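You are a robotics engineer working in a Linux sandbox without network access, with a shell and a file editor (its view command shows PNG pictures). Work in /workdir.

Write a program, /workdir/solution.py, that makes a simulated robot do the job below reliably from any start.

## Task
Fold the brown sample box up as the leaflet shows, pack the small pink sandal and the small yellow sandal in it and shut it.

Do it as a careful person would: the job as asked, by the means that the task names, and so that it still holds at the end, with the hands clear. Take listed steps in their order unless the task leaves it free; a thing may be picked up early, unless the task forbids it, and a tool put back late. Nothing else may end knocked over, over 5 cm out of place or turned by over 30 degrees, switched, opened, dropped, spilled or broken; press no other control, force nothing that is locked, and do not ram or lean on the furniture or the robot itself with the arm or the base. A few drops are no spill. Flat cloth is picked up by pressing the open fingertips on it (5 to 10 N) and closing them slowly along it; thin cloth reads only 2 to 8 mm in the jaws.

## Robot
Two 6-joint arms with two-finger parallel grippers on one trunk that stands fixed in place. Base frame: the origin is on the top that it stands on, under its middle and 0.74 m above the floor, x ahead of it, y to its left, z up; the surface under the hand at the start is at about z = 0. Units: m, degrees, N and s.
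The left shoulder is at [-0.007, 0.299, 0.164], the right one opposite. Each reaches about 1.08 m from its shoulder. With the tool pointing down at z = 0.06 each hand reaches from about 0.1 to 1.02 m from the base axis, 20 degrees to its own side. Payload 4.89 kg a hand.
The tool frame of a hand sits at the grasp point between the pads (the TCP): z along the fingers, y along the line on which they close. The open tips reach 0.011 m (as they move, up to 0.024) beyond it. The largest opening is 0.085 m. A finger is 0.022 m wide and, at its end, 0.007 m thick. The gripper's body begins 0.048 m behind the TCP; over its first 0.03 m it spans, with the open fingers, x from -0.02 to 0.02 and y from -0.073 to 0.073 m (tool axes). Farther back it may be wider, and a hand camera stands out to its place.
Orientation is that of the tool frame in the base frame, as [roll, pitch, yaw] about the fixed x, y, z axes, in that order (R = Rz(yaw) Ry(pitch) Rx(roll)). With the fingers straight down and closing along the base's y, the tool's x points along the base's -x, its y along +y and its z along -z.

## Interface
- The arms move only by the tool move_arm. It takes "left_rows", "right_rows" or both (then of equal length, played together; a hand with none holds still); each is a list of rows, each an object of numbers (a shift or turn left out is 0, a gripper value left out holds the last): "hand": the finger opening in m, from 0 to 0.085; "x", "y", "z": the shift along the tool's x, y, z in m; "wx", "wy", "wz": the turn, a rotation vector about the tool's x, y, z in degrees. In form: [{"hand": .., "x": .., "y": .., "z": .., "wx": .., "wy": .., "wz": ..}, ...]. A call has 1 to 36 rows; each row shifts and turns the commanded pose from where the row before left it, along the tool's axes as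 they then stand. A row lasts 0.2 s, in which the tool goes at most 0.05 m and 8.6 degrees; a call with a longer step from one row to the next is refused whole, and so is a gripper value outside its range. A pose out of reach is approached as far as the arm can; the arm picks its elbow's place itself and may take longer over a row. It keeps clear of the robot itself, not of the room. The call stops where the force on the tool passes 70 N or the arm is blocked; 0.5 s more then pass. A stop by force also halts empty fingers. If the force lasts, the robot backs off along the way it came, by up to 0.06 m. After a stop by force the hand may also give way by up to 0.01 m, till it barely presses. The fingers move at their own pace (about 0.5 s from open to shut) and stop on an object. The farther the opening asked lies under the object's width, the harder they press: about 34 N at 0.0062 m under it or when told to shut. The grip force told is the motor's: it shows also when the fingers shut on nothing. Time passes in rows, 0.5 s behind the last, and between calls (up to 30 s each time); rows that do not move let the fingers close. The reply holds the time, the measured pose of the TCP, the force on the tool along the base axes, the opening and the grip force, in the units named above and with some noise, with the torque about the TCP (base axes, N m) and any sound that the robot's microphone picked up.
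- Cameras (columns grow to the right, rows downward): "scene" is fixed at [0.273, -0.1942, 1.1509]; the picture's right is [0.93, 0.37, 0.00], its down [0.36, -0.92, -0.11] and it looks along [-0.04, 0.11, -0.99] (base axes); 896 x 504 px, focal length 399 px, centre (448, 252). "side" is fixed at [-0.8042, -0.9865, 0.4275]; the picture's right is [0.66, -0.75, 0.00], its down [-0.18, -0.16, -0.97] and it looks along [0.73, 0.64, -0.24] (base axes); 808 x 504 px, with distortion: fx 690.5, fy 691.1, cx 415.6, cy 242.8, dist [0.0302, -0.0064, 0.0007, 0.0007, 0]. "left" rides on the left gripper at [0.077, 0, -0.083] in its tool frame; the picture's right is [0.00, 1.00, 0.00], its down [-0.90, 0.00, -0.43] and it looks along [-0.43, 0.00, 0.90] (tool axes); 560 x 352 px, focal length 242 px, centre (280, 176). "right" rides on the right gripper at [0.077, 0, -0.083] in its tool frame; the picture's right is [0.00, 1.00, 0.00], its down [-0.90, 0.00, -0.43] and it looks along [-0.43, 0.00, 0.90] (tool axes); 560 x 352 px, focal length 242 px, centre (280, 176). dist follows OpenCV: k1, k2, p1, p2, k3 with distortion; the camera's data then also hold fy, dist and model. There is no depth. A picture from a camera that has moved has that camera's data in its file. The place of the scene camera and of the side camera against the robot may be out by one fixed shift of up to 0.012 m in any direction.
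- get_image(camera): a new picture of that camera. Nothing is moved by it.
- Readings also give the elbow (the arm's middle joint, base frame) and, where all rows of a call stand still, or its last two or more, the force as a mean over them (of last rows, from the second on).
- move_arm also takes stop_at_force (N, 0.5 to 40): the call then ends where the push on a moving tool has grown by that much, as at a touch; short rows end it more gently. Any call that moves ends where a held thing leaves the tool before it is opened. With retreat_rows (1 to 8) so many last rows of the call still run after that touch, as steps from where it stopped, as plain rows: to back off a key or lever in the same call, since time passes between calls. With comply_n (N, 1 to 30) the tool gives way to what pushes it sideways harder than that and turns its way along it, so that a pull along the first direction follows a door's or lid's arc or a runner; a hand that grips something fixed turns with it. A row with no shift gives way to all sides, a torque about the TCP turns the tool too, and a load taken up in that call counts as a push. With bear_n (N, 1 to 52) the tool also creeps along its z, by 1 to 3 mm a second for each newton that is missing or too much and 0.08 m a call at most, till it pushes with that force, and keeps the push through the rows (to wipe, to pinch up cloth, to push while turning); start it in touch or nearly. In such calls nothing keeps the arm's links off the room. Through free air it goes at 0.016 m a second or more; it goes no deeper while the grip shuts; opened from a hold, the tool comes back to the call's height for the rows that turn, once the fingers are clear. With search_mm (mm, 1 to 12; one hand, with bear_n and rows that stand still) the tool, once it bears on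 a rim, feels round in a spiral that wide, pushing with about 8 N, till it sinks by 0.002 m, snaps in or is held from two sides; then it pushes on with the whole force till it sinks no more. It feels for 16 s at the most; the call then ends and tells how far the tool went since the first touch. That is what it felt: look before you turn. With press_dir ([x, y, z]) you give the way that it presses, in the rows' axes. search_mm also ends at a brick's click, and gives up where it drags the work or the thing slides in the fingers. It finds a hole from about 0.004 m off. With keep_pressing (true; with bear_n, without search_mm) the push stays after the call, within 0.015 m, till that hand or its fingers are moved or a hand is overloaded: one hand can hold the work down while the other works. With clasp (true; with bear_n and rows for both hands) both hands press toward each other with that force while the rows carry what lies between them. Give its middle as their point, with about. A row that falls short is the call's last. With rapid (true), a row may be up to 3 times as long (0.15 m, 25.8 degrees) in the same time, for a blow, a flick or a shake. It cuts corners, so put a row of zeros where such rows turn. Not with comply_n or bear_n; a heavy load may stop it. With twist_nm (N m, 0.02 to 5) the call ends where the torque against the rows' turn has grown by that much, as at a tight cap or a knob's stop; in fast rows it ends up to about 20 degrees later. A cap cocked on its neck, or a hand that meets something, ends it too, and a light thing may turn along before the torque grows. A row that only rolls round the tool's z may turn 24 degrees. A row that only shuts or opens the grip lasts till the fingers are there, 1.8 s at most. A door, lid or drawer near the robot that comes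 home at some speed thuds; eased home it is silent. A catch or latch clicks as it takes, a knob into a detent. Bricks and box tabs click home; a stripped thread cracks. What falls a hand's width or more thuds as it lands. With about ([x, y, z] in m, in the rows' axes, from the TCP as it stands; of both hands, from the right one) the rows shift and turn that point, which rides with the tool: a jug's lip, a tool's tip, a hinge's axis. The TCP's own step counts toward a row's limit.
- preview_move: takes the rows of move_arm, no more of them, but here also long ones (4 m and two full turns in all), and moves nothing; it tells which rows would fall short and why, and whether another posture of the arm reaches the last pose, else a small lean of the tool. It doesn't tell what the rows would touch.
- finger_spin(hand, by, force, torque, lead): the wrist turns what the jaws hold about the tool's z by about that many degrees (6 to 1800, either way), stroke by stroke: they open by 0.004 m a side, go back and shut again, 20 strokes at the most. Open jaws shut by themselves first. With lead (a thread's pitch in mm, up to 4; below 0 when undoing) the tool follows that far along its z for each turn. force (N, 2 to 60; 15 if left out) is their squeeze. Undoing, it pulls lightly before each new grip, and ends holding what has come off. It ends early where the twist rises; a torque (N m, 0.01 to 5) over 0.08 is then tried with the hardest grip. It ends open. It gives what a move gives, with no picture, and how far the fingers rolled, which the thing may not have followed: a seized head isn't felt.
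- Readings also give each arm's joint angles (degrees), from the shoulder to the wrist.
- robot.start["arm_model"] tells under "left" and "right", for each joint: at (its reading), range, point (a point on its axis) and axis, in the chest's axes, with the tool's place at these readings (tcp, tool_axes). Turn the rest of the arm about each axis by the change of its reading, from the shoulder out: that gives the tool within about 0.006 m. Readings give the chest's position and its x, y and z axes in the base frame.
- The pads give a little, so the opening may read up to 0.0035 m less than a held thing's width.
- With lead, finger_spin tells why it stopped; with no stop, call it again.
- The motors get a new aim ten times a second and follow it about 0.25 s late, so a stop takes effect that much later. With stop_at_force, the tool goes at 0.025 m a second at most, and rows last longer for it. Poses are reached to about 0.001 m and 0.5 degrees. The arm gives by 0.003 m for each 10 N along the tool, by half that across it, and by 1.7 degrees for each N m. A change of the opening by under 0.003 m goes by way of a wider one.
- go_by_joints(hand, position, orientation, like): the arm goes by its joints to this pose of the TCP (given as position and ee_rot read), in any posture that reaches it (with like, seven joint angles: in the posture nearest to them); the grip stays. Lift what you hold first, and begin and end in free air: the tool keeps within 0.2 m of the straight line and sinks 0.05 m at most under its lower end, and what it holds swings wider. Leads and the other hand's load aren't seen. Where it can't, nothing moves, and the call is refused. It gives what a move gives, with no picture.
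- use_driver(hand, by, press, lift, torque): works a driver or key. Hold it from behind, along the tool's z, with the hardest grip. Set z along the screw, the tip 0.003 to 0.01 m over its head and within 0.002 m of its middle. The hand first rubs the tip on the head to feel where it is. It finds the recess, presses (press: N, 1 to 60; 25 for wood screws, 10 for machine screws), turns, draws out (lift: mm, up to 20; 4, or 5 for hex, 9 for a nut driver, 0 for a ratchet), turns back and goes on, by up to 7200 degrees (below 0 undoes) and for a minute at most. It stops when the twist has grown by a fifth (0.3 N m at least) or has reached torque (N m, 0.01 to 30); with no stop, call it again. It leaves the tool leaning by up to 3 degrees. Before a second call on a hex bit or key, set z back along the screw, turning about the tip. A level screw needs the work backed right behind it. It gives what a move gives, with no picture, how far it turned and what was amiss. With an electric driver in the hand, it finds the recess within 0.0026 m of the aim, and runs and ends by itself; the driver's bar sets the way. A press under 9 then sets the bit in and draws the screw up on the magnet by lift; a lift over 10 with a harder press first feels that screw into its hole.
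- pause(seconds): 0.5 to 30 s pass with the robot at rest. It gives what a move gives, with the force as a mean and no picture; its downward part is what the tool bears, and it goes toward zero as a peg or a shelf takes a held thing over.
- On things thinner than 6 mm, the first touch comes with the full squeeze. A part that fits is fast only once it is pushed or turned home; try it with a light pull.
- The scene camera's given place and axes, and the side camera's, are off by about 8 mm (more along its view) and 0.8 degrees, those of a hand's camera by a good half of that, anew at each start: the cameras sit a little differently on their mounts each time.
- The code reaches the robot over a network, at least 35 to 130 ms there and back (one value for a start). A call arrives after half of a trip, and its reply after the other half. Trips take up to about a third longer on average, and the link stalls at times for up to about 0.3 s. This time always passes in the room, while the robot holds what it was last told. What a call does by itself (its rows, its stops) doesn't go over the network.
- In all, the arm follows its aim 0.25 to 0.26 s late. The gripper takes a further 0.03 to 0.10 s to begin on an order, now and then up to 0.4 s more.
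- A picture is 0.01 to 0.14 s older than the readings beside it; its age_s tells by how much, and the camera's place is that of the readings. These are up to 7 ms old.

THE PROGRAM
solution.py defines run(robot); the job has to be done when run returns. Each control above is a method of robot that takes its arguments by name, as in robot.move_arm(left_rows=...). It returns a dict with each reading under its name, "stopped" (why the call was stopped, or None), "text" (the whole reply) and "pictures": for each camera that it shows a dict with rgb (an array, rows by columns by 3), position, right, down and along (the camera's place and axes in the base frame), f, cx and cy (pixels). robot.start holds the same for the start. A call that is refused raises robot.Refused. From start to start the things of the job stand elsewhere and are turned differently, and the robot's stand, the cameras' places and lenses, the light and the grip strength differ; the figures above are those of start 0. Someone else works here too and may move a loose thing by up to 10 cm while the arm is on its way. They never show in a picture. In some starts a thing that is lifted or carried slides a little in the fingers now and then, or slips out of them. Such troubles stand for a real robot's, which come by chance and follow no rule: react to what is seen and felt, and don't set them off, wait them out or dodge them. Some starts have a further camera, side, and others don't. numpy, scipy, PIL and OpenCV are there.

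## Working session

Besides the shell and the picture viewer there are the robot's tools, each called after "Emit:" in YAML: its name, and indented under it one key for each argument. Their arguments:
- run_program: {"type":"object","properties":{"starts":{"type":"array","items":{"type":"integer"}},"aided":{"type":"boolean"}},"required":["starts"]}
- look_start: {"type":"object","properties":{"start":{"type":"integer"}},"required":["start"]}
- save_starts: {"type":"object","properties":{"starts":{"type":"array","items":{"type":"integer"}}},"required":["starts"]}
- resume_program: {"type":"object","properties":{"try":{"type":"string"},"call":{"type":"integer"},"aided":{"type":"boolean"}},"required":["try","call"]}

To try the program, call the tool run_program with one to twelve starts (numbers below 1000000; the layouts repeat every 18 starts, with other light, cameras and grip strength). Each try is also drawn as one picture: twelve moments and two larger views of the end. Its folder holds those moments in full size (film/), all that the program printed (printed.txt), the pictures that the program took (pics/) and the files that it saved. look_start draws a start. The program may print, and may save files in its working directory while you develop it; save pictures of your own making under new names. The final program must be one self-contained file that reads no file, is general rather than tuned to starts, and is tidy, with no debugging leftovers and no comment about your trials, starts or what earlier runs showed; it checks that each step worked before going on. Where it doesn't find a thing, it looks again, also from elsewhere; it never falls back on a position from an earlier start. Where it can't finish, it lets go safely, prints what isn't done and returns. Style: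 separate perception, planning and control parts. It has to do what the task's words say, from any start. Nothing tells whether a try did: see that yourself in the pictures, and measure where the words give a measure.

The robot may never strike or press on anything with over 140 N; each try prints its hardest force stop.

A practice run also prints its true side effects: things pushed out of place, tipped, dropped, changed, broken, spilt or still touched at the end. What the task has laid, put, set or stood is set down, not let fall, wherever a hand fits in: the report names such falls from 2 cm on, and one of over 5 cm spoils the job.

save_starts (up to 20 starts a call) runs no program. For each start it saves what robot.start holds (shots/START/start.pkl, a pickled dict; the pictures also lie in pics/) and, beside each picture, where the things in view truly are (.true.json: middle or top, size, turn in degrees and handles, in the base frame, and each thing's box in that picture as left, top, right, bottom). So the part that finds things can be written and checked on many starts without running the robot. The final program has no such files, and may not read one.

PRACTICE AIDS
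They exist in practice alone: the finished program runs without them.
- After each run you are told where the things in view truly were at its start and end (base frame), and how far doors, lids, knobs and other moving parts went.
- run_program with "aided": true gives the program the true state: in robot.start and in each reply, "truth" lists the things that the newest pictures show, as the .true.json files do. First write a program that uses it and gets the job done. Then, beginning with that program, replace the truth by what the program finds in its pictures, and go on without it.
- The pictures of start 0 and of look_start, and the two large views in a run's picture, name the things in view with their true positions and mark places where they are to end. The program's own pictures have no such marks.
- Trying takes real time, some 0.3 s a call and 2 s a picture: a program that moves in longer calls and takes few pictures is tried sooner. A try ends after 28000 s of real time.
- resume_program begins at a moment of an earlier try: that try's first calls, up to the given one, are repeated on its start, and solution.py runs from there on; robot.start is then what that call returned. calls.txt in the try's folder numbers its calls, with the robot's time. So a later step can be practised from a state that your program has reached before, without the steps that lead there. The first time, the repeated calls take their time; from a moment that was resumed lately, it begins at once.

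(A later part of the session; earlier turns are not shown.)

```bash
cd /workdir; python3 -c "
import json,pickle
for s in range(18):
    t=json.load(open(f'shots/{s}/pics/000_scene.true.json'))
    d=pickle.load(open(f'shots/{s}/start.pkl','rb'))
    print(s, d['left_position'],d['right_position'],d['pictures']['scene']['position'], list(d['pictures']))
    for o in t if isinstance(t,list) else t['things']:
        if 'sandal' in o['name'] or 'box' in o['name']: print('    ',o)
"
```

```text
0 [0.5609, -0.011, 0.3214] [0.5606, -0.5218, 0.2374] [ 0.273  -0.1942  1.1509] ['scene', 'right', 'left', 'side']
     {'name': 'brown sample box', 'centre': [0.153, -0.208, 0.002], 'size': [0.203, 0.173, 0.003], 'yaw': -178.0, 'tilt': 0, 'foot_top_z': [0.0, 0.003], 'box': [376, 246, 456, 325]}
     {'name': 'small pink sandal', 'centre': [0.058, 0.243, 0.015], 'size': [0.136, 0.053, 0.03], 'yaw': 25.0, 'tilt': 0, 'foot_top_z': [0.0, 0.03], 'box': [416, 124, 461, 142]}
     {'name': 'brown sample box inside', 'top': [0.153, -0.21, 0.003], 'size': [0.176, 0.136], 'yaw': -178.0}
     {'name': 'small yellow sandal', 'centre': [0.193, 0.066, 0.015], 'size': [0.136, 0.053, 0.03], 'yaw': -149.0, 'tilt': 0, 'foot_top_z': [0.0, 0.03], 'box': [436, 193, 482, 214]}
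     {'name': 'box leaflet', 'centre': [0.609, -0.33, 0.133], 'size': [0.42, 0.193, 0.265], 'yaw': -93.0, 'tilt': 0, 'foot_top_z': [0.0, 0.265], 'box': [487, 301, 635, 504]}
     {'name': 'brown sample box left lid wing', 'centre': [0.28, -0.434, 0.002], 'handles': [[0.3, -0.448, 0.002]], 'moves': 'turns', 'axis': [0.03, -1.0, 0.0], 'pivot': [0.257, -0.432, 0.002], 'now': 0.0, 'shut_open': [90.0, 0.0], 'box': [410, 346, 437, 398]}
     {'name': 'brown sample box left back ear', 'centre': [0.287, -0.317, 0.002], 'handles': [[0.277, -0.34, 0.002]], 'moves': 'turns', 'axis': [-1.0, -0.03, 0.0], 'pivot': [0.287, -0.287, 0.002], 'now': 0.0, 'shut_open': [90.0, 0.0], 'box': [431, 325, 455, 349]}
     {'name': 'brown sample box left front ear', 'centre': [0.28, -0.092, 0.002], 'handles': [[0.268, -0.069, 0.002]], 'moves': 'turns', 'axis': [1.0, 0.03, 0.0], 'pivot': [0.282, -0.121, 0.002], 'now': -0.0, 'shut_open': [90.0, 0.0], 'box': [456, 250, 478, 275]}
1 [0.4721, -0.0479, 0.2835] [0.3834, -0.5275, 0.3293] [ 0.4698 -0.0427  1.0625] ['scene', 'right', 'left', 'side']
     {'name': 'brown sample box', 'centre': [0.108, -0.205, 0.002], 'size': [0.203, 0.173, 0.003], 'yaw': 173.0, 'tilt': 0, 'foot_top_z': [0.0, 0.003], 'box': [349, 138, 480, 271]}
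     {'name': 'small pink sandal', 'centre': [0.107, 0.219, 0.015], 'size': [0.136, 0.053, 0.03], 'yaw': 37.0, 'tilt': 0, 'foot_top_z': [0.0, 0.03], 'box': [627, 219, 679, 294]}
     {'name': 'brown sample box inside', 'top': [0.108, -0.207, 0.003], 'size': [0.176, 0.136], 'yaw': 173.0}
     {'name': 'small yellow sandal', 'centre': [0.143, 0.078, 0.015], 'size': [0.136, 0.053, 0.03], 'yaw': -32.0, 'tilt': 0, 'foot_top_z': [0.0, 0.03], 'box': [534, 226, 599, 285]}
     {'name': 'box leaflet', 'centre': [0.63, -0.261, 0.133], 'size': [0.42, 0.193, 0.265], 'yaw': -90.0, 'tilt': 0, 'foot_top_z': [0.0, 0.265], 'box': [87, 404, 438, 504]}
     {'name': 'brown sample box left front ear', 'centre': [0.251, -0.109, 0.002], 'handles': [[0.242, -0.085, 0.002]], 'moves': 'turns', 'axis': [0.99, -0.12, 0.0], 'pivot': [0.248, -0.138, 0.002], 'now': -0.0, 'shut_open': [90.0, 0.0], 'box': [428, 271, 471, 308]}
     {'name': 'brown sample box left lid wing', 'centre': [0.2, -0.448, 0.002], 'handles': [[0.218, -0.464, 0.002]], 'moves': 'turns', 'axis': [-0.12, -0.99, 0.0], 'pivot': [0.178, -0.442, 0.002], 'now': 0.0, 'shut_open': [90.0, 0.0], 'box': [238, 196, 316, 238]}
     {'name': 'brown sample box left side', 'centre': [0.238, -0.221, 0.002], 'moves': 'turns', 'axis': [-0.12, -0.99, 0.0], 'pivot': [0.209, -0.217, 0.002], 'now': 0.0, 'shut_open': [90.0, 0.0], 'box': [337, 238, 439, 301]}
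     {'name': 'brown sample box left back ear', 'centre': [0.225, -0.333, 0.002], 'handles': [[0.211, -0.354, 0.002]], 'moves': 'turns', 'axis': [-0.99, 0.12, 0.0], 'pivot': [0.229, -0.303, 0.002], 'now': 0.0, 'shut_open': [90.0, 0.0], 'box': [309, 228, 350, 267]}
     {'name': 'brown sample box inner wall', 'centre': [0.129, -0.027, 0.002], 'handles': [[0.132, -0.006, 0.002]], 'moves': 'turns', 'axis': [0.99, -0.12, 0.0], 'pivot': [0.126, -0.055, 0.002], 'now': -0.0, 'shut_open': [90.0, 0.0], 'box': [477, 181, 540, 291]}
2 [0.4747, -0.0001, 0.3008] [0.5855, -0.5419, 0.3032] [-0.0253  0.1333  1.072 ] ['scene', 'right', 'left', 'side']
     {'name': 'brown sample box', 'centre': [0.231, -0.219, 0.002], 'size': [0.203, 0.173, 0.003], 'yaw': -142.0, 'tilt': 0, 'foot_top_z': [0.0, 0.003], 'box': [432, 215, 503, 276]}
     {'name': 'small pink sandal', 'centre': [0.132, 0.197, 0.015], 'size': [0.136, 0.053, 0.03], 'yaw': 99.0, 'tilt': 0, 'foot_top_z': [0.0, 0.03], 'box': [373, 351, 408, 396]}
     {'name': 'brown sample box inside', 'top': [0.232, -0.221, 0.003], 'size': [0.176, 0.136], 'yaw': -142.0}
     {'name': 'small yellow sandal', 'centre': [0.154, 0.043, 0.015], 'size': [0.136, 0.053, 0.03], 'yaw': -4.0, 'tilt': 0, 'foot_top_z': [0.0, 0.03], 'box': [407, 304, 444, 347]}
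     {'name': 'box leaflet', 'centre': [0.614, -0.329, 0.133], 'size': [0.42, 0.193, 0.265], 'yaw': -86.0, 'tilt': 0, 'foot_top_z': [0.0, 0.265], 'box': [324, 34, 469, 208]}
     {'name': 'brown sample box lid flap', 'centre': [0.434, -0.482, 0.002], 'handles': [[0.445, -0.496, 0.002]], 'moves': 'turns', 'axis': [-0.79, -0.61, 0.0], 'pivot': [0.419, -0.463, 0.002], 'now': 0.0, 'shut_open': [90.0, 0.0], 'box': [450, 143, 506, 160]}
     {'name': 'brown sample box left side', 'centre': [0.334, -0.139, 0.002], 'moves': 'turns', 'axis': [0.61, -0.79, 0.0], 'pivot': [0.311, -0.157, 0.002], 'now': 0.0, 'shut_open': [90.0, 0.0], 'box': [412, 214, 439, 268]}
     {'name': 'brown sample box left front ear', 'centre': [0.265, -0.05, 0.002], 'handles': [[0.242, -0.04, 0.002]], 'moves': 'turns', 'axis': [0.79, 0.61, 0.0], 'pivot': [0.284, -0.073, 0.002], 'now': -0.0, 'shut_open': [90.0, 0.0], 'box': [411, 266, 431, 287]}
     {'name': 'brown sample box left back ear', 'centre': [0.403, -0.228, 0.002], 'handles': [[0.408, -0.253, 0.002]], 'moves': 'turns', 'axis': [-0.79, -0.61, 0.0], 'pivot': [0.386, -0.205, 0.002], 'now': 0.0, 'shut_open': [90.0, 0.0], 'box': [421, 198, 440, 216]}
     {'name': 'brown sample box left lid wing', 'centre': [0.466, -0.328, 0.002], 'handles': [[0.49, -0.327, 0.002]], 'moves': 'turns', 'axis': [0.61, -0.79, 0.0], 'pivot': [0.446, -0.339, 0.002], 'now': 0.0, 'shut_open': [90.0, 0.0], 'box': [429, 157, 448, 197]}
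     {'name': 'brown sample box lid', 'centre': [0.37, -0.398, 0.002], 'moves': 'turns', 'axis': [-0.79, -0.61, 0.0], 'pivot': [0.319, -0.334, 0.002], 'now': 0.0, 'shut_open': [90.0, 0.0], 'box': [442, 155, 508, 204]}
3 [0.4746, -0.0168, 0.2851] [0.3069, -0.7793, 0.3005] [ 0.4538 -0.167   1.1538] ['scene', 'right', 'left', 'side']
     {'name': 'brown sample box', 'centre': [0.137, -0.218, 0.002], 'size': [0.203, 0.173, 0.003], 'yaw': 159.0, 'tilt': 0, 'foot_top_z': [0.0, 0.003], 'box': [363, 183, 467, 292]}
     {'name': 'small pink sandal', 'centre': [0.102, 0.17, 0.015], 'size': [0.136, 0.053, 0.03], 'yaw': -8.0, 'tilt': 0, 'foot_top_z': [0.0, 0.03], 'box': [578, 181, 603, 240]}
     {'name': 'brown sample box inside', 'top': [0.136, -0.22, 0.003], 'size': [0.176, 0.136], 'yaw': 159.0}
     {'name': 'small yellow sandal', 'centre': [0.138, 0.055, 0.015], 'size': [0.136, 0.053, 0.03], 'yaw': -23.0, 'tilt': 0, 'foot_top_z': [0.0, 0.03], 'box': [522, 200, 555, 257]}
     {'name': 'brown sample box left front ear', 'centre': [0.299, -0.159, 0.002], 'handles': [[0.296, -0.134, 0.002]], 'moves': 'turns', 'axis': [0.94, -0.35, 0.0], 'pivot': [0.289, -0.187, 0.002], 'now': -0.0, 'shut_open': [90.0, 0.0], 'box': [430, 292, 464, 322]}
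     {'name': 'box leaflet', 'centre': [0.645, -0.304, 0.133], 'size': [0.42, 0.193, 0.265], 'yaw': -92.0, 'tilt': 0, 'foot_top_z': [0.0, 0.265], 'box': [249, 433, 500, 504]}
     {'name': 'brown sample box inner wall', 'centre': [0.201, -0.05, 0.002], 'handles': [[0.208, -0.031, 0.002]], 'moves': 'turns', 'axis': [0.94, -0.35, 0.0], 'pivot': [0.191, -0.077, 0.002], 'now': -0.0, 'shut_open': [90.0, 0.0], 'box': [469, 215, 519, 306]}
     {'name': 'brown sample box wall top', 'centre': [0.189, -0.08, 0.002], 'moves': 'turns', 'axis': [0.94, -0.35, 0.0], 'pivot': [0.188, -0.083, 0.002], 'now': -0.0, 'shut_open': [90.0, 0.0], 'box': [466, 214, 494, 299]}
4 [0.4735, -0.034, 0.2801] [0.5395, -0.5964, 0.2523] [ 0.5386 -0.2445  1.4504] ['scene', 'right', 'left', 'side']
     {'name': 'brown sample box', 'centre': [0.184, -0.26, 0.002], 'size': [0.203, 0.173, 0.003], 'yaw': 173.0, 'tilt': 0, 'foot_top_z': [0.0, 0.003], 'box': [387, 246, 463, 334]}
     {'name': 'small pink sandal', 'centre': [0.038, 0.195, 0.015], 'size': [0.136, 0.053, 0.03], 'yaw': 5.0, 'tilt': 0, 'foot_top_z': [0.0, 0.03], 'box': [589, 175, 620, 230]}
     {'name': 'brown sample box inside', 'top': [0.184, -0.262, 0.003], 'size': [0.176, 0.136], 'yaw': 173.0}
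     {'name': 'small yellow sandal', 'centre': [0.106, 0.099, 0.015], 'size': [0.136, 0.053, 0.03], 'yaw': -174.0, 'tilt': 0, 'foot_top_z': [0.0, 0.03], 'box': [554, 206, 585, 262]}
     {'name': 'brown sample box left front ear', 'centre': [0.327, -0.165, 0.002], 'handles': [[0.319, -0.141, 0.002]], 'moves': 'turns', 'axis': [0.99, -0.12, 0.0], 'pivot': [0.324, -0.194, 0.002], 'now': -0.0, 'shut_open': [90.0, 0.0], 'box': [462, 332, 489, 356]}
     {'name': 'box leaflet', 'centre': [0.626, -0.286, 0.133], 'size': [0.42, 0.193, 0.265], 'yaw': -88.0, 'tilt': 0, 'foot_top_z': [0.0, 0.265], 'box': [331, 426, 561, 504]}
     {'name': 'brown sample box left lid wing', 'centre': [0.274, -0.503, 0.002], 'handles': [[0.292, -0.519, 0.002]], 'moves': 'turns', 'axis': [-0.12, -0.99, 0.0], 'pivot': [0.252, -0.497, 0.002], 'now': 0.0, 'shut_open': [90.0, 0.0], 'box': [293, 332, 359, 356]}
     {'name': 'brown sample box inner wall', 'centre': [0.206, -0.082, 0.002], 'handles': [[0.209, -0.061, 0.002]], 'moves': 'turns', 'axis': [0.99, -0.12, 0.0], 'pivot': [0.202, -0.11, 0.002], 'now': -0.0, 'shut_open': [90.0, 0.0], 'box': [488, 246, 517, 329]}
     {'name': 'brown sample box wall top', 'centre': [0.202, -0.113, 0.002], 'moves': 'turns', 'axis': [0.99, -0.12, 0.0], 'pivot': [0.202, -0.117, 0.002], 'now': -0.0, 'shut_open': [90.0, 0.0], 'box': [485, 246, 492, 329]}
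     {'name': 'brown sample box left side', 'centre': [0.314, -0.276, 0.002], 'moves': 'turns', 'axis': [-0.12, -0.99, 0.0], 'pivot': [0.285, -0.273, 0.002], 'now': 0.0, 'shut_open': [90.0, 0.0], 'box': [388, 331, 463, 359]}
     {'name': 'brown sample box left back ear', 'centre': [0.3, -0.388, 0.002], 'handles': [[0.285, -0.409, 0.002]], 'moves': 'turns', 'axis': [-0.99, 0.12, 0.0], 'pivot': [0.304, -0.359, 0.002], 'now': 0.0, 'shut_open': [90.0, 0.0], 'box': [362, 335, 389, 359]}
5 [0.3867, -0.0403, 0.342] [0.4023, -0.4989, 0.2717] [0.0363 0.0924 1.0721] ['scene', 'right', 'left', 'side']
     {'name': 'brown sample box', 'centre': [0.233, -0.234, 0.002], 'size': [0.203, 0.173, 0.003], 'yaw': 167.0, 'tilt': 0, 'foot_top_z': [0.0, 0.003], 'box': [440, 179, 523, 261]}
     {'name': 'small pink sandal', 'centre': [0.068, 0.202, 0.015], 'size': [0.136, 0.053, 0.03], 'yaw': -75.0, 'tilt': 0, 'foot_top_z': [0.0, 0.03], 'box': [397, 340, 432, 385]}
     {'name': 'brown sample box inside', 'top': [0.232, -0.236, 0.003], 'size': [0.176, 0.136], 'yaw': 167.0}
     {'name': 'small yellow sandal', 'centre': [0.203, 0.069, 0.015], 'size': [0.136, 0.053, 0.03], 'yaw': -21.0, 'tilt': 0, 'foot_top_z': [0.0, 0.03], 'box': [402, 271, 429, 316]}
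     {'name': 'brown sample box left lid wing', 'centre': [0.299, -0.485, 0.002], 'handles': [[0.314, -0.503, 0.002]], 'moves': 'turns', 'axis': [-0.22, -0.98, 0.0], 'pivot': [0.277, -0.476, 0.002], 'now': 0.0, 'shut_open': [90.0, 0.0], 'box': [503, 140, 543, 171]}
     {'name': 'brown sample box left back ear', 'centre': [0.335, -0.373, 0.002], 'handles': [[0.319, -0.392, 0.002]], 'moves': 'turns', 'axis': [-0.98, 0.22, 0.0], 'pivot': [0.342, -0.344, 0.002], 'now': 0.4, 'shut_open': [90.0, 0.0], 'box': [477, 159, 501, 179]}
     {'name': 'box leaflet', 'centre': [0.607, -0.296, 0.133], 'size': [0.42, 0.193, 0.265], 'yaw': -91.0, 'tilt': 0, 'foot_top_z': [0.0, 0.265], 'box': [367, 14, 479, 184]}
     {'name': 'brown sample box lid', 'centre': [0.183, -0.455, 0.002], 'moves': 'turns', 'axis': [-0.98, 0.22, 0.0], 'pivot': [0.201, -0.375, 0.002], 'now': -0.0, 'shut_open': [90.0, 0.0], 'box': [503, 147, 566, 184]}
     {'name': 'brown sample box inner wall', 'centre': [0.272, -0.059, 0.004], 'handles': [[0.277, -0.038, 0.005]], 'moves': 'turns', 'axis': [0.98, -0.22, 0.0], 'pivot': [0.266, -0.086, 0.003], 'now': 0.7, 'shut_open': [90.0, 0.0], 'box': [415, 217, 456, 280]}
     {'name': 'brown sample box left front ear', 'centre': [0.385, -0.153, 0.002], 'handles': [[0.379, -0.128, 0.002]], 'moves': 'turns', 'axis': [0.98, -0.22, 0.0], 'pivot': [0.379, -0.182, 0.002], 'now': -0.0, 'shut_open': [90.0, 0.0], 'box': [417, 191, 440, 214]}
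     {'name': 'brown sample box left side', 'centre': [0.36, -0.263, 0.002], 'moves': 'turns', 'axis': [-0.22, -0.98, 0.0], 'pivot': [0.332, -0.256, 0.002], 'now': 0.0, 'shut_open': [90.0, 0.0], 'box': [432, 166, 486, 206]}
     {'name': 'brown sample box wall top', 'centre': [0.265, -0.09, 0.003], 'moves': 'turns', 'axis': [0.98, -0.22, 0.0], 'pivot': [0.264, -0.093, 0.002], 'now': 0.8, 'shut_open': [90.0, 0.0], 'box': [423, 216, 458, 271]}
     {'name': 'brown sample box back wall', 'centre': [0.207, -0.347, 0.002], 'moves': 'turns', 'axis': [-0.98, 0.22, 0.0], 'pivot': [0.213, -0.319, 0.002], 'now': 0.0, 'shut_open': [90.0, 0.0], 'box': [487, 171, 530, 231]}
6 [0.5607, -0.0155, 0.324] [0.5149, -0.4061, 0.3094] [-0.0973  0.0373  1.0608] ['scene', 'right', 'left', 'side']
     {'name': 'brown sample box', 'centre': [0.142, -0.188, 0.002], 'size': [0.203, 0.173, 0.003], 'yaw': -92.0, 'tilt': 0, 'foot_top_z': [0.0, 0.003], 'box': [450, 233, 542, 312]}
     {'name': 'small pink sandal', 'centre': [0.073, 0.209, 0.015], 'size': [0.136, 0.053, 0.03], 'yaw': -63.0, 'tilt': 0, 'foot_top_z': [0.0, 0.03], 'box': [333, 320, 381, 362]}
     {'name': 'brown sample box inside', 'top': [0.144, -0.188, 0.003], 'size': [0.176, 0.136], 'yaw': -92.0}
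     {'name': 'small yellow sandal', 'centre': [0.262, 0.076, 0.015], 'size': [0.136, 0.053, 0.03], 'yaw': -1.0, 'tilt': 0, 'foot_top_z': [0.0, 0.03], 'box': [375, 232, 400, 282]}
     {'name': 'box leaflet', 'centre': [0.627, -0.326, 0.133], 'size': [0.42, 0.193, 0.265], 'yaw': -95.0, 'tilt': 0, 'foot_top_z': [0.0, 0.265], 'box': [409, 17, 569, 150]}
     {'name': 'brown sample box right lid wing', 'centre': [0.368, -0.315, 0.003], 'handles': [[0.381, -0.334, 0.004]], 'moves': 'turns', 'axis': [-1.0, 0.03, -0.01], 'pivot': [0.365, -0.292, 0.003], 'now': -0.0, 'shut_open': [90.0, 0.0], 'box': [498, 165, 524, 212]}
     {'name': 'brown sample box lid flap', 'centre': [0.474, -0.198, 0.005], 'handles': [[0.491, -0.199, 0.005]], 'moves': 'turns', 'axis': [-0.03, -1.0, 0.0], 'pivot': [0.449, -0.198, 0.004], 'now': -0.0, 'shut_open': [90.0, 0.0], 'box': [433, 150, 495, 176]}
     {'name': 'brown sample box left lid wing', 'centre': [0.376, -0.075, 0.003], 'handles': [[0.39, -0.057, 0.004]], 'moves': 'turns', 'axis': [1.0, -0.03, 0.01], 'pivot': [0.371, -0.098, 0.003], 'now': 0.0, 'shut_open': [90.0, 0.0], 'box': [426, 204, 446, 229]}
< truncated lines 77-117 >
...4]}
11 [0.5609, -0.0057, 0.3303] [0.3828, -0.5204, 0.2747] [-0.1736  0.2246  1.391 ] ['scene', 'right', 'left', 'side']
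     {'name': 'brown sample box', 'centre': [0.179, -0.223, 0.002], 'size': [0.203, 0.173, 0.003], 'yaw': -166.0, 'tilt': 0, 'foot_top_z': [0.0, 0.003], 'box': [466, 195, 562, 284]}
     {'name': 'small pink sandal', 'centre': [0.042, 0.202, 0.015], 'size': [0.136, 0.053, 0.03], 'yaw': -178.0, 'tilt': 0, 'foot_top_z': [0.0, 0.03], 'box': [391, 342, 428, 392]}
     {'name': 'brown sample box inside', 'top': [0.18, -0.225, 0.003], 'size': [0.176, 0.136], 'yaw': -166.0}
     {'name': 'small yellow sandal', 'centre': [0.196, 0.082, 0.015], 'size': [0.136, 0.053, 0.03], 'yaw': 2.0, 'tilt': 0, 'foot_top_z': [0.0, 0.03], 'box': [400, 268, 435, 314]}
     {'name': 'brown sample box left lid wing', 'centre': [0.35, -0.418, 0.002], 'handles': [[0.372, -0.427, 0.002]], 'moves': 'turns', 'axis': [0.24, -0.97, 0.0], 'pivot': [0.327, -0.42, 0.002], 'now': 0.0, 'shut_open': [90.0, 0.0], 'box': [519, 143, 555, 181]}
     {'name': 'brown sample box lid flap', 'centre': [0.258, -0.546, 0.002], 'handles': [[0.262, -0.563, 0.002]], 'moves': 'turns', 'axis': [-0.97, -0.24, 0.0], 'pivot': [0.252, -0.522, 0.002], 'now': 0.0, 'shut_open': [90.0, 0.0], 'box': [559, 140, 615, 172]}
     {'name': 'brown sample box lid', 'centre': [0.233, -0.443, 0.002], 'moves': 'turns', 'axis': [-0.97, -0.24, 0.0], 'pivot': [0.214, -0.364, 0.002], 'now': 0.0, 'shut_open': [90.0, 0.0], 'box': [521, 147, 584, 191]}
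     {'name': 'box leaflet', 'centre': [0.596, -0.331, 0.133], 'size': [0.42, 0.193, 0.265], 'yaw': -88.0, 'tilt': 0, 'foot_top_z': [0.0, 0.265], 'box': [384, 4, 537, 172]}
     {'name': 'brown sample box left back ear', 'centre': [0.333, -0.302, 0.002], 'handles': [[0.327, -0.327, 0.002]], 'moves': 'turns', 'axis': [-0.97, -0.24, 0.0], 'pivot': [0.327, -0.273, 0.002], 'now': 0.0, 'shut_open': [90.0, 0.0], 'box': [492, 173, 519, 195]}
     {'name': 'brown sample box back wall', 'centre': [0.207, -0.336, 0.002], 'moves': 'turns', 'axis': [-0.97, -0.24, 0.0], 'pivot': [0.2, -0.307, 0.002], 'now': -0.0, 'shut_open': [90.0, 0.0], 'box': [507, 182, 566, 240]}
     {'name': 'brown sample box right lid wing', 'centre': [0.117, -0.475, 0.002], 'handles': [[0.102, -0.493, 0.002]], 'moves': 'turns', 'axis': [-0.24, 0.97, 0.0], 'pivot': [0.139, -0.466, 0.002], 'now': 0.0, 'shut_open': [90.0, 0.0]}
12 [0.6363, 0.1889, 0.2541] [0.5, -0.3365, 0.3347] [ 0.3585 -0.1124  1.1027] ['scene', 'right', 'left', 'side']
     {'name': 'brown sample box', 'centre': [0.148, -0.155, 0.002], 'size': [0.203, 0.173, 0.003], 'yaw': -176.0, 'tilt': 0, 'foot_top_z': [0.0, 0.003], 'box': [330, 192, 431, 294]}
     {'name': 'small pink sandal', 'centre': [0.216, 0.194, 0.015], 'size': [0.136, 0.053, 0.03], 'yaw': 172.0, 'tilt': 0, 'foot_top_z': [0.0, 0.03], 'box': [475, 142, 512, 190]}
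     {'name': 'brown sample box inside', 'top': [0.149, -0.157, 0.003], 'size': [0.176, 0.136], 'yaw': -176.0}
     {'name': 'small yellow sandal', 'centre': [0.211, 0.113, 0.015], 'size': [0.136, 0.053, 0.03], 'yaw': 2.0, 'tilt': 0, 'foot_top_z': [0.0, 0.03], 'box': [449, 167, 490, 210]}
     {'name': 'box leaflet', 'centre': [0.638, -0.274, 0.133], 'size': [0.42, 0.193, 0.265], 'yaw': -90.0, 'tilt': 0, 'foot_top_z': [0.0, 0.265], 'box': [402, 328, 590, 504]}
     {'name': 'brown sample box left lid wing', 'centre': [0.285, -0.375, 0.002], 'handles': [[0.306, -0.387, 0.002]], 'moves': 'turns', 'axis': [0.08, -1.0, 0.0], 'pivot': [0.262, -0.373, 0.002], 'now': 0.0, 'shut_open': [90.0, 0.0], 'box': [328, 312, 371, 364]}
     {'name': 'brown sample box left back ear', 'centre': [0.287, -0.257, 0.002], 'handles': [[0.278, -0.281, 0.002]], 'moves': 'turns', 'axis': [-1.0, -0.08, 0.0], 'pivot': [0.286, -0.228, 0.002], 'now': 0.0, 'shut_open': [90.0, 0.0], 'box': [372, 294, 403, 323]}
     {'name': 'brown sample box left side', 'centre': [0.279, -0.145, 0.002], 'moves': 'turns', 'axis': [0.08, -1.0, 0.0], 'pivot': [0.25, -0.147, 0.002], 'now': 0.0, 'shut_open': [90.0, 0.0], 'box': [387, 244, 447, 308]}
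13 [0.561, 0.0066, 0.3284] [0.4968, -0.4163, 0.33] [0.0255 0.0894 1.0244] ['scene', 'right', 'left', 'side']
     {'name': 'brown sample box', 'centre': [0.231, -0.195, 0.002], 'size': [0.203, 0.173, 0.003], 'yaw': -179.0, 'tilt': 0, 'foot_top_z': [0.0, 0.004], 'box': [396, 193, 490, 282]}
     {'name': 'small pink sandal', 'centre': [0.104, 0.17, 0.015], 'size': [0.136, 0.053, 0.03], 'yaw': -73.0, 'tilt': 0, 'foot_top_z': [0.0, 0.03], 'box': [385, 351, 416, 405]}
     {'name': 'brown sample box inside', 'top': [0.231, -0.197, 0.004], 'size': [0.176, 0.136], 'yaw': -179.0}
     {'name': 'small yellow sandal', 'centre': [0.133, 0.05, 0.015], 'size': [0.136, 0.053, 0.03], 'yaw': 0.0, 'tilt': 0, 'foot_top_z': [0.0, 0.03], 'box': [398, 309, 442, 350]}
     {'name': 'box leaflet', 'centre': [0.627, -0.297, 0.133], 'size': [0.42, 0.193, 0.265], 'yaw': -85.0, 'tilt': 0, 'foot_top_z': [0.0, 0.265], 'box': [260, 5, 421, 205]}
     {'name': 'brown sample box left lid wing', 'centre': [0.354, -0.424, 0.002], 'handles': [[0.373, -0.437, 0.002]], 'moves': 'turns', 'axis': [0.01, -1.0, 0.0], 'pivot': [0.331, -0.42, 0.002], 'now': -0.0, 'shut_open': [90.0, 0.0], 'box': [442, 136, 475, 177]}
     {'name': 'brown sample box left back ear', 'centre': [0.363, -0.306, 0.002], 'handles': [[0.352, -0.329, 0.002]], 'moves': 'turns', 'axis': [-1.0, -0.01, 0.0], 'pivot': [0.363, -0.277, 0.002], 'now': 0.2, 'shut_open': [90.0, 0.0], 'box': [416, 171, 443, 193]}
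     {'name': 'brown sample box left front ear', 'centre': [0.36, -0.081, 0.003], 'handles': [[0.348, -0.059, 0.003]], 'moves': 'turns', 'axis': [1.0, 0.01, 0.0], 'pivot': [0.361, -0.111, 0.002], 'now': 0.4, 'shut_open': [90.0, 0.0], 'box': [381, 229, 396, 256]}
     {'name': 'brown sample box left side', 'centre': [0.362, -0.194, 0.002], 'moves': 'turns', 'axis': [0.01, -1.0, 0.0], 'pivot': [0.333, -0.194, 0.002], 'now': 0.0, 'shut_open': [90.0, 0.0], 'box': [380, 184, 432, 240]}
     {'name': 'brown sample box lid', 'centre': [0.234, -0.422, 0.002], 'moves': 'turns', 'axis': [-1.0, -0.01, 0.0], 'pivot': [0.233, -0.34, 0.002], 'now': 0.1, 'shut_open': [90.0, 0.0], 'box': [446, 138, 526, 202]}
     {'name': 'brown sample box lid flap', 'centre': [0.235, -0.528, 0.002], 'handles': [[0.235, -0.545, 0.002]], 'moves': 'turns', 'axis': [-1.0, -0.01, 0.0], 'pivot': [0.235, -0.503, 0.002], 'now': -0.0, 'shut_open': [90.0, 0.0], 'box': [479, 129, 531, 168]}
14 [0.4664, -0.0891, 0.3278] [0.4453, -0.6593, 0.2485] [ 0.5697 -0.2315  1.069 ] ['scene', 'right', 'left', 'side']
     {'name': 'brown sample box', 'centre': [0.117, -0.242, 0.002], 'size': [0.203, 0.173, 0.003], 'yaw': -162.0, 'tilt': 0, 'foot_top_z': [0.0, 0.003], 'box': [421, 186, 508, 290]}
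     {'name': 'small pink sandal', 'centre': [0.053, 0.178, 0.015], 'size': [0.136, 0.053, 0.03], 'yaw': 76.0, 'tilt': 0, 'foot_top_z': [0.0, 0.03], 'box': [617, 202, 669, 225]}
     {'name': 'brown sample box inside', 'top': [0.117, -0.243, 0.003], 'size': [0.176, 0.136], 'yaw': -162.0}
     {'name': 'small yellow sandal', 'centre': [0.184, 0.043, 0.015], 'size': [0.136, 0.053, 0.03], 'yaw': -8.0, 'tilt': 0, 'foot_top_z': [0.0, 0.03], 'box': [575, 239, 602, 300]}
     {'name': 'brown sample box lid flap', 'centre': [0.221, -0.557, 0.002], 'handles': [[0.227, -0.574, 0.002]], 'moves': 'turns', 'axis': [-0.95, -0.32, 0.0], 'pivot': [0.214, -0.534, 0.002], 'now': 0.0, 'shut_open': [90.0, 0.0], 'box': [287, 234, 324, 315]}
     {'name': 'brown sample box left lid wing', 'centre': [0.303, -0.422, 0.002], 'handles': [[0.325, -0.429, 0.002]], 'moves': 'turns', 'axis': [0.32, -0.95, 0.0], 'pivot': [0.28, -0.426, 0.002], 'now': 0.0, 'shut_open': [90.0, 0.0], 'box': [328, 295, 399, 335]}
     {'name': 'box leaflet', 'centre': [0.638, -0.316, 0.133], 'size': [0.42, 0.193, 0.265], 'yaw': -91.0, 'tilt': 0, 'foot_top_z': [0.0, 0.265], 'box': [251, 433, 531, 504]}
     {'name': 'brown sample box lid', 'centre': [0.188, -0.457, 0.002], 'moves': 'turns', 'axis': [-0.95, -0.32, 0.0], 'pivot': [0.162, -0.379, 0.002], 'now': 0.0, 'shut_open': [90.0, 0.0], 'box': [307, 223, 402, 316]}
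     {'name': 'brown sample box left side', 'centre': [0.241, -0.201, 0.002], 'moves': 'turns', 'axis': [0.32, -0.95, 0.0], 'pivot': [0.213, -0.21, 0.002], 'now': 0.0, 'shut_open': [90.0, 0.0], 'box': [431, 268, 516, 315]}
     {'name': 'brown sample box left front ear', 'centre': [0.205, -0.094, 0.002], 'handles': [[0.187, -0.076, 0.002]], 'moves': 'turns', 'axis': [0.95, 0.32, 0.0], 'pivot': [0.215, -0.121, 0.002], 'now': -0.0, 'shut_open': [90.0, 0.0], 'box': [508, 262, 541, 292]}
     {'name': 'brown sample box left back ear', 'centre': [0.276, -0.308, 0.002], 'handles': [[0.272, -0.333, 0.002]], 'moves': 'turns', 'axis': [-0.95, -0.32, 0.0], 'pivot': [0.267, -0.279, 0.002], 'now': 0.0, 'shut_open': [90.0, 0.0], 'box': [404, 290, 438, 319]}
15 [0.5596, -0.0381, 0.3182] [0.3019, -0.7749, 0.2672] [ 0.324  -0.1627  1.1751] ['scene', 'right', 'left', 'side']
     {'name': 'brown sample box', 'centre': [0.144, -0.241, 0.002], 'size': [0.203, 0.173, 0.003], 'yaw': -178.0, 'tilt': 0, 'foot_top_z': [0.0, 0.003], 'box': [372, 202, 453, 299]}
     {'name': 'small pink sandal', 'centre': [0.056, 0.183, 0.015], 'size': [0.136, 0.053, 0.03], 'yaw': -45.0, 'tilt': 0, 'foot_top_z': [0.0, 0.03], 'box': [574, 182, 623, 229]}
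     {'name': 'brown sample box inside', 'top': [0.144, -0.243, 0.003], 'size': [0.176, 0.136], 'yaw': -178.0}
     {'name': 'small yellow sandal', 'centre': [0.132, 0.032, 0.015], 'size': [0.136, 0.053, 0.03], 'yaw': 17.0, 'tilt': 0, 'foot_top_z': [0.0, 0.03], 'box': [518, 211, 552, 272]}
     {'name': 'brown sample box lid flap', 'centre': [0.157, -0.573, 0.002], 'handles': [[0.158, -0.59, 0.002]], 'moves': 'turns', 'axis': [-1.0, -0.04, 0.0], 'pivot': [0.156, -0.549, 0.002], 'now': 0.0, 'shut_open': [90.0, 0.0], 'box': [249, 220, 273, 301]}
     {'name': 'box leaflet', 'centre': [0.614, -0.333, 0.133], 'size': [0.42, 0.193, 0.265], 'yaw': -89.0, 'tilt': 0, 'foot_top_z': [0.0, 0.265], 'box': [238, 422, 477, 504]}
     {'name': 'brown sample box left lid wing', 'centre': [0.273, -0.466, 0.002], 'handles': [[0.292, -0.479, 0.002]], 'moves': 'turns', 'axis': [0.04, -1.0, 0.0], 'pivot': [0.25, -0.463, 0.002], 'now': 0.0, 'shut_open': [90.0, 0.0], 'box': [276, 298, 345, 325]}
     {'name': 'brown sample box lid', 'centre': [0.153, -0.467, 0.002], 'moves': 'turns', 'axis': [-1.0, -0.04, 0.0], 'pivot': [0.15, -0.386, 0.002], 'now': 0.0, 'shut_open': [90.0, 0.0], 'box': [272, 240, 347, 304]}
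     {'name': 'brown sample box left front ear', 'centre': [0.269, -0.123, 0.002], 'handles': [[0.257, -0.101, 0.002]], 'moves': 'turns', 'axis': [1.0, 0.04, 0.0], 'pivot': [0.271, -0.153, 0.002], 'now': -0.0, 'shut_open': [90.0, 0.0], 'box': [452, 293, 481, 319]}
16 [0.474, -0.0249, 0.3013] [0.4687, -0.644, 0.3415] [-0.4341  0.3801  0.6882] ['scene', 'right', 'left', 'side']
     {'name': 'brown sample box', 'centre': [0.077, -0.189, 0.002], 'size': [0.203, 0.173, 0.003], 'yaw': 169.0, 'tilt': 0, 'foot_top_z': [0.0, 0.003], 'box': [388, 228, 539, 325]}
     {'name': 'small pink sandal', 'centre': [0.054, 0.188, 0.015], 'size': [0.136, 0.053, 0.03], 'yaw': -176.0, 'tilt': 0, 'foot_top_z': [0.0, 0.03], 'box': [263, 381, 318, 453]}
     {'name': 'brown sample box inside', 'top': [0.077, -0.191, 0.003], 'size': [0.176, 0.136], 'yaw': 169.0}
     {'name': 'small yellow sandal', 'centre': [0.171, 0.072, 0.015], 'size': [0.136, 0.053, 0.03], 'yaw': -11.0, 'tilt': 0, 'foot_top_z': [0.0, 0.03], 'box': [276, 294, 329, 356]}
     {'name': 'brown sample box left front ear', 'centre': [0.227, -0.105, 0.002], 'handles': [[0.22, -0.08, 0.002]], 'moves': 'turns', 'axis': [0.98, -0.2, 0.0], 'pivot': [0.222, -0.134, 0.002], 'now': -0.0, 'shut_open': [90.0, 0.0], 'box': [347, 244, 389, 272]}
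     {'name': 'box leaflet', 'centre': [0.621, -0.329, 0.133], 'size': [0.42, 0.193, 0.265], 'yaw': -89.0, 'tilt': 0, 'foot_top_z': [0.0, 0.265], 'box': [212, 0, 426, 181]}
     {'name': 'brown sample box left side', 'centre': [0.205, -0.215, 0.002], 'moves': 'turns', 'axis': [-0.2, -0.98, 0.0], 'pivot': [0.176, -0.209, 0.002], 'now': 0.0, 'shut_open': [90.0, 0.0], 'box': [374, 214, 466, 260]}
17 [0.3877, -0.0239, 0.3381] [0.4402, -0.6201, 0.337] [ 0.3112 -0.2136  1.1344] ['scene', 'right', 'left', 'side']
     {'name': 'brown sample box', 'centre': [0.21, -0.27, 0.002], 'size': [0.203, 0.173, 0.003], 'yaw': 178.0, 'tilt': 0, 'foot_top_z': [0.0, 0.003], 'box': [384, 203, 461, 288]}
     {'name': 'small pink sandal', 'centre': [0.059, 0.162, 0.015], 'size': [0.136, 0.053, 0.03], 'yaw': 145.0, 'tilt': 0, 'foot_top_z': [0.0, 0.03], 'box': [579, 170, 622, 215]}
     {'name': 'brown sample box inside', 'top': [0.21, -0.272, 0.003], 'size': [0.176, 0.136], 'yaw': 178.0}
     {'name': 'small yellow sandal', 'centre': [0.156, 0.005, 0.015], 'size': [0.136, 0.053, 0.03], 'yaw': 15.0, 'tilt': 0, 'foot_top_z': [0.0, 0.03], 'box': [522, 200, 549, 255]}
     {'name': 'brown sample box left front ear', 'centre': [0.345, -0.162, 0.002], 'handles': [[0.334, -0.139, 0.002]], 'moves': 'turns', 'axis': [1.0, -0.03, 0.0], 'pivot': [0.344, -0.192, 0.002], 'now': -0.0, 'shut_open': [90.0, 0.0], 'box': [451, 288, 477, 311]}
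     {'name': 'brown sample box left lid wing', 'centre': [0.322, -0.504, 0.002], 'handles': [[0.341, -0.519, 0.002]], 'moves': 'turns', 'axis': [-0.03, -1.0, 0.0], 'pivot': [0.299, -0.5, 0.002], 'now': 0.0, 'shut_open': [90.0, 0.0], 'box': [298, 272, 358, 295]}
     {'name': 'brown sample box inner wall', 'centre': [0.217, -0.091, 0.002], 'handles': [[0.217, -0.07, 0.002]], 'moves': 'turns', 'axis': [1.0, -0.03, 0.0], 'pivot': [0.216, -0.119, 0.002], 'now': -0.0, 'shut_open': [90.0, 0.0], 'box': [481, 209, 510, 289]}
     {'name': 'brown sample box wall top', 'centre': [0.216, -0.122, 0.002], 'moves': 'turns', 'axis': [1.0, -0.03, 0.0], 'pivot': [0.215, -0.126, 0.002], 'now': -0.0, 'shut_open': [90.0, 0.0], 'box': [478, 209, 487, 288]}
     {'name': 'brown sample box front wall', 'centre': [0.214, -0.155, 0.002], 'moves': 'turns', 'axis': [1.0, -0.03, 0.0], 'pivot': [0.213, -0.184, 0.002], 'now': -0.0, 'shut_open': [90.0, 0.0], 'box': [454, 205, 485, 290]}
     {'name': 'brown sample box lid flap', 'centre': [0.199, -0.602, 0.002], 'handles': [[0.198, -0.62, 0.002]], 'moves': 'turns', 'axis': [-1.0, 0.03, 0.0], 'pivot': [0.2, -0.578, 0.002], 'now': 0.0, 'shut_open': [90.0, 0.0], 'box': [275, 196, 303, 269]}
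     {'name': 'brown sample box left back ear', 'centre': [0.337, -0.387, 0.002], 'handles': [[0.325, -0.41, 0.002]], 'moves': 'turns', 'axis': [-1.0, 0.03, 0.0], 'pivot': [0.339, -0.358, 0.002], 'now': 0.0, 'shut_open': [90.0, 0.0], 'box': [359, 281, 385, 304]}
```

```bash
cd /workdir; mkdir -p tools v; cat > tools/summ.py <<'E'
import json,pickle,glob,sys
for s in sorted(int(x.split('/')[1]) for x in glob.glob('shots/*')):
    T={}
    for f in glob.glob(f'shots/{s}/pics/*.true.json'):
        for o in json.load(open(f))['things']: T[o['name']]=o
    d=pickle.load(open(f'shots/{s}/start.pkl','rb'))
    g=lambda n:(T[n]['centre'][:2],T[n]['yaw']) if n in T else None
    am=d['arm_model']
    print(s,'box',g('brown sample box'),'P',g('small pink sandal'),'Y',g('small yellow sandal'),'L',am['left']['point'][0],'R',am['right']['point'][0],d['chest position'])
E
python3 tools/summ.py
python3 - <<'E'
import cv2,numpy as np
for k in range(3):
    ims=[cv2.imread(f'/workdir/shots/{s}/pics/000_scene.png') for s in range(6*k,6*k+6)]
    for i,im in enumerate(ims): cv2.putText(im,str(6*k+i),(10,30),0,1,(0,0,255),2)
    cv2.imwrite(f'/workdir/v/sc{k}.jpg',np.vstack([np.hstack(ims[i:i+2]) for i in (0,2,4)]))
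E
```

```text
0 box ([0.153, -0.208], -178.0) P ([0.058, 0.243], 25.0) Y ([0.193, 0.066], -149.0) L [0.06, 0.42, 0.0] R [0.06, -0.42, 0.0] [-0.0002, 0.0001, 0.164]
1 box ([0.108, -0.205], 173.0) P ([0.107, 0.219], 37.0) Y ([0.143, 0.078], -32.0) L [0.06, 0.42, 0.0] R [0.06, -0.42, 0.0] [-0.0002, -0.0, 0.1641]
2 box ([0.231, -0.219], -142.0) P ([0.132, 0.197], 99.0) Y ([0.154, 0.043], -4.0) L [0.06, 0.42, 0.0] R [0.06, -0.42, 0.0] [-0.0, -0.0002, 0.164]
3 box ([0.137, -0.218], 159.0) P ([0.102, 0.17], -8.0) Y ([0.138, 0.055], -23.0) L [0.06, 0.42, 0.0] R [0.06, -0.42, 0.0] [0.0002, -0.0, 0.164]
4 box ([0.184, -0.26], 173.0) P ([0.038, 0.195], 5.0) Y ([0.106, 0.099], -174.0) L [0.06, 0.42, 0.0] R [0.06, -0.42, 0.0] [-0.0001, 0.0001, 0.1639]
5 box ([0.233, -0.234], 167.0) P ([0.068, 0.202], -75.0) Y ([0.203, 0.069], -21.0) L [0.06, 0.42, 0.0] R [0.06, -0.42, 0.0] [0.0, -0.0001, 0.1642]
6 box ([0.142, -0.188], -92.0) P ([0.073, 0.209], -63.0) Y ([0.262, 0.076], -1.0) L [0.06, 0.42, 0.0] R [0.06, -0.42, 0.0] [-0.0002, -0.0001, 0.1642]
7 box ([0.176, -0.203], -170.0) P ([0.091, 0.222], -2.0) Y ([0.113, 0.09], -78.0) L [0.06, 0.42, 0.0] R [0.06, -0.42, 0.0] [-0.0001, 0.0001, 0.1639]
8 box ([0.115, -0.206], -178.0) P ([0.103, 0.128], -9.0) Y ([0.133, 0.05], 0.0) L [0.06, 0.42, 0.0] R [0.06, -0.42, 0.0] [-0.0001, -0.0, 0.164]
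9 box ([0.098, -0.214], -147.0) P ([0.143, 0.131], 178.0) Y ([0.21, 0.025], -12.0) L [0.06, 0.42, 0.0] R [0.06, -0.42, 0.0] [-0.0001, 0.0, 0.1639]
10 box ([0.09, -0.188], -179.0) P ([0.02, 0.171], -126.0) Y ([0.133, 0.05], 0.0) L [0.06, 0.42, 0.0] R [0.06, -0.42, 0.0] [-0.0, 0.0, 0.164]
11 box ([0.179, -0.223], -166.0) P ([0.042, 0.202], -178.0) Y ([0.196, 0.082], 2.0) L [0.06, 0.42, 0.0] R [0.06, -0.42, 0.0] [-0.0001, -0.0001, 0.164]
12 box ([0.148, -0.155], -176.0) P ([0.216, 0.194], 172.0) Y ([0.211, 0.113], 2.0) L [0.06, 0.42, 0.0] R [0.06, -0.42, 0.0] [0.0001, -0.0002, 0.164]
13 box ([0.231, -0.195], -179.0) P ([0.104, 0.17], -73.0) Y ([0.133, 0.05], 0.0) L [0.06, 0.42, 0.0] R [0.06, -0.42, 0.0] [-0.0001, 0.0002, 0.1639]
14 box ([0.117, -0.242], -162.0) P ([0.053, 0.178], 76.0) Y ([0.184, 0.043], -8.0) L [0.06, 0.42, 0.0] R [0.06, -0.42, 0.0] [-0.0001, 0.0, 0.1641]
15 box ([0.144, -0.241], -178.0) P ([0.056, 0.183], -45.0) Y ([0.132, 0.032], 17.0) L [0.06, 0.42, 0.0] R [0.06, -0.42, 0.0] [-0.0, 0.0001, 0.164]
16 box ([0.077, -0.189], 169.0) P ([0.054, 0.188], -176.0) Y ([0.171, 0.072], -11.0) L [0.06, 0.42, 0.0] R [0.06, -0.42, 0.0] [-0.0003, -0.0001, 0.164]
17 box ([0.21, -0.27], 178.0) P ([0.059, 0.162], 145.0) Y ([0.156, 0.005], 15.0) L [0.06, 0.42, 0.0] R [0.06, -0.42, 0.0] [-0.0001, 0.0001, 0.1641]
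```

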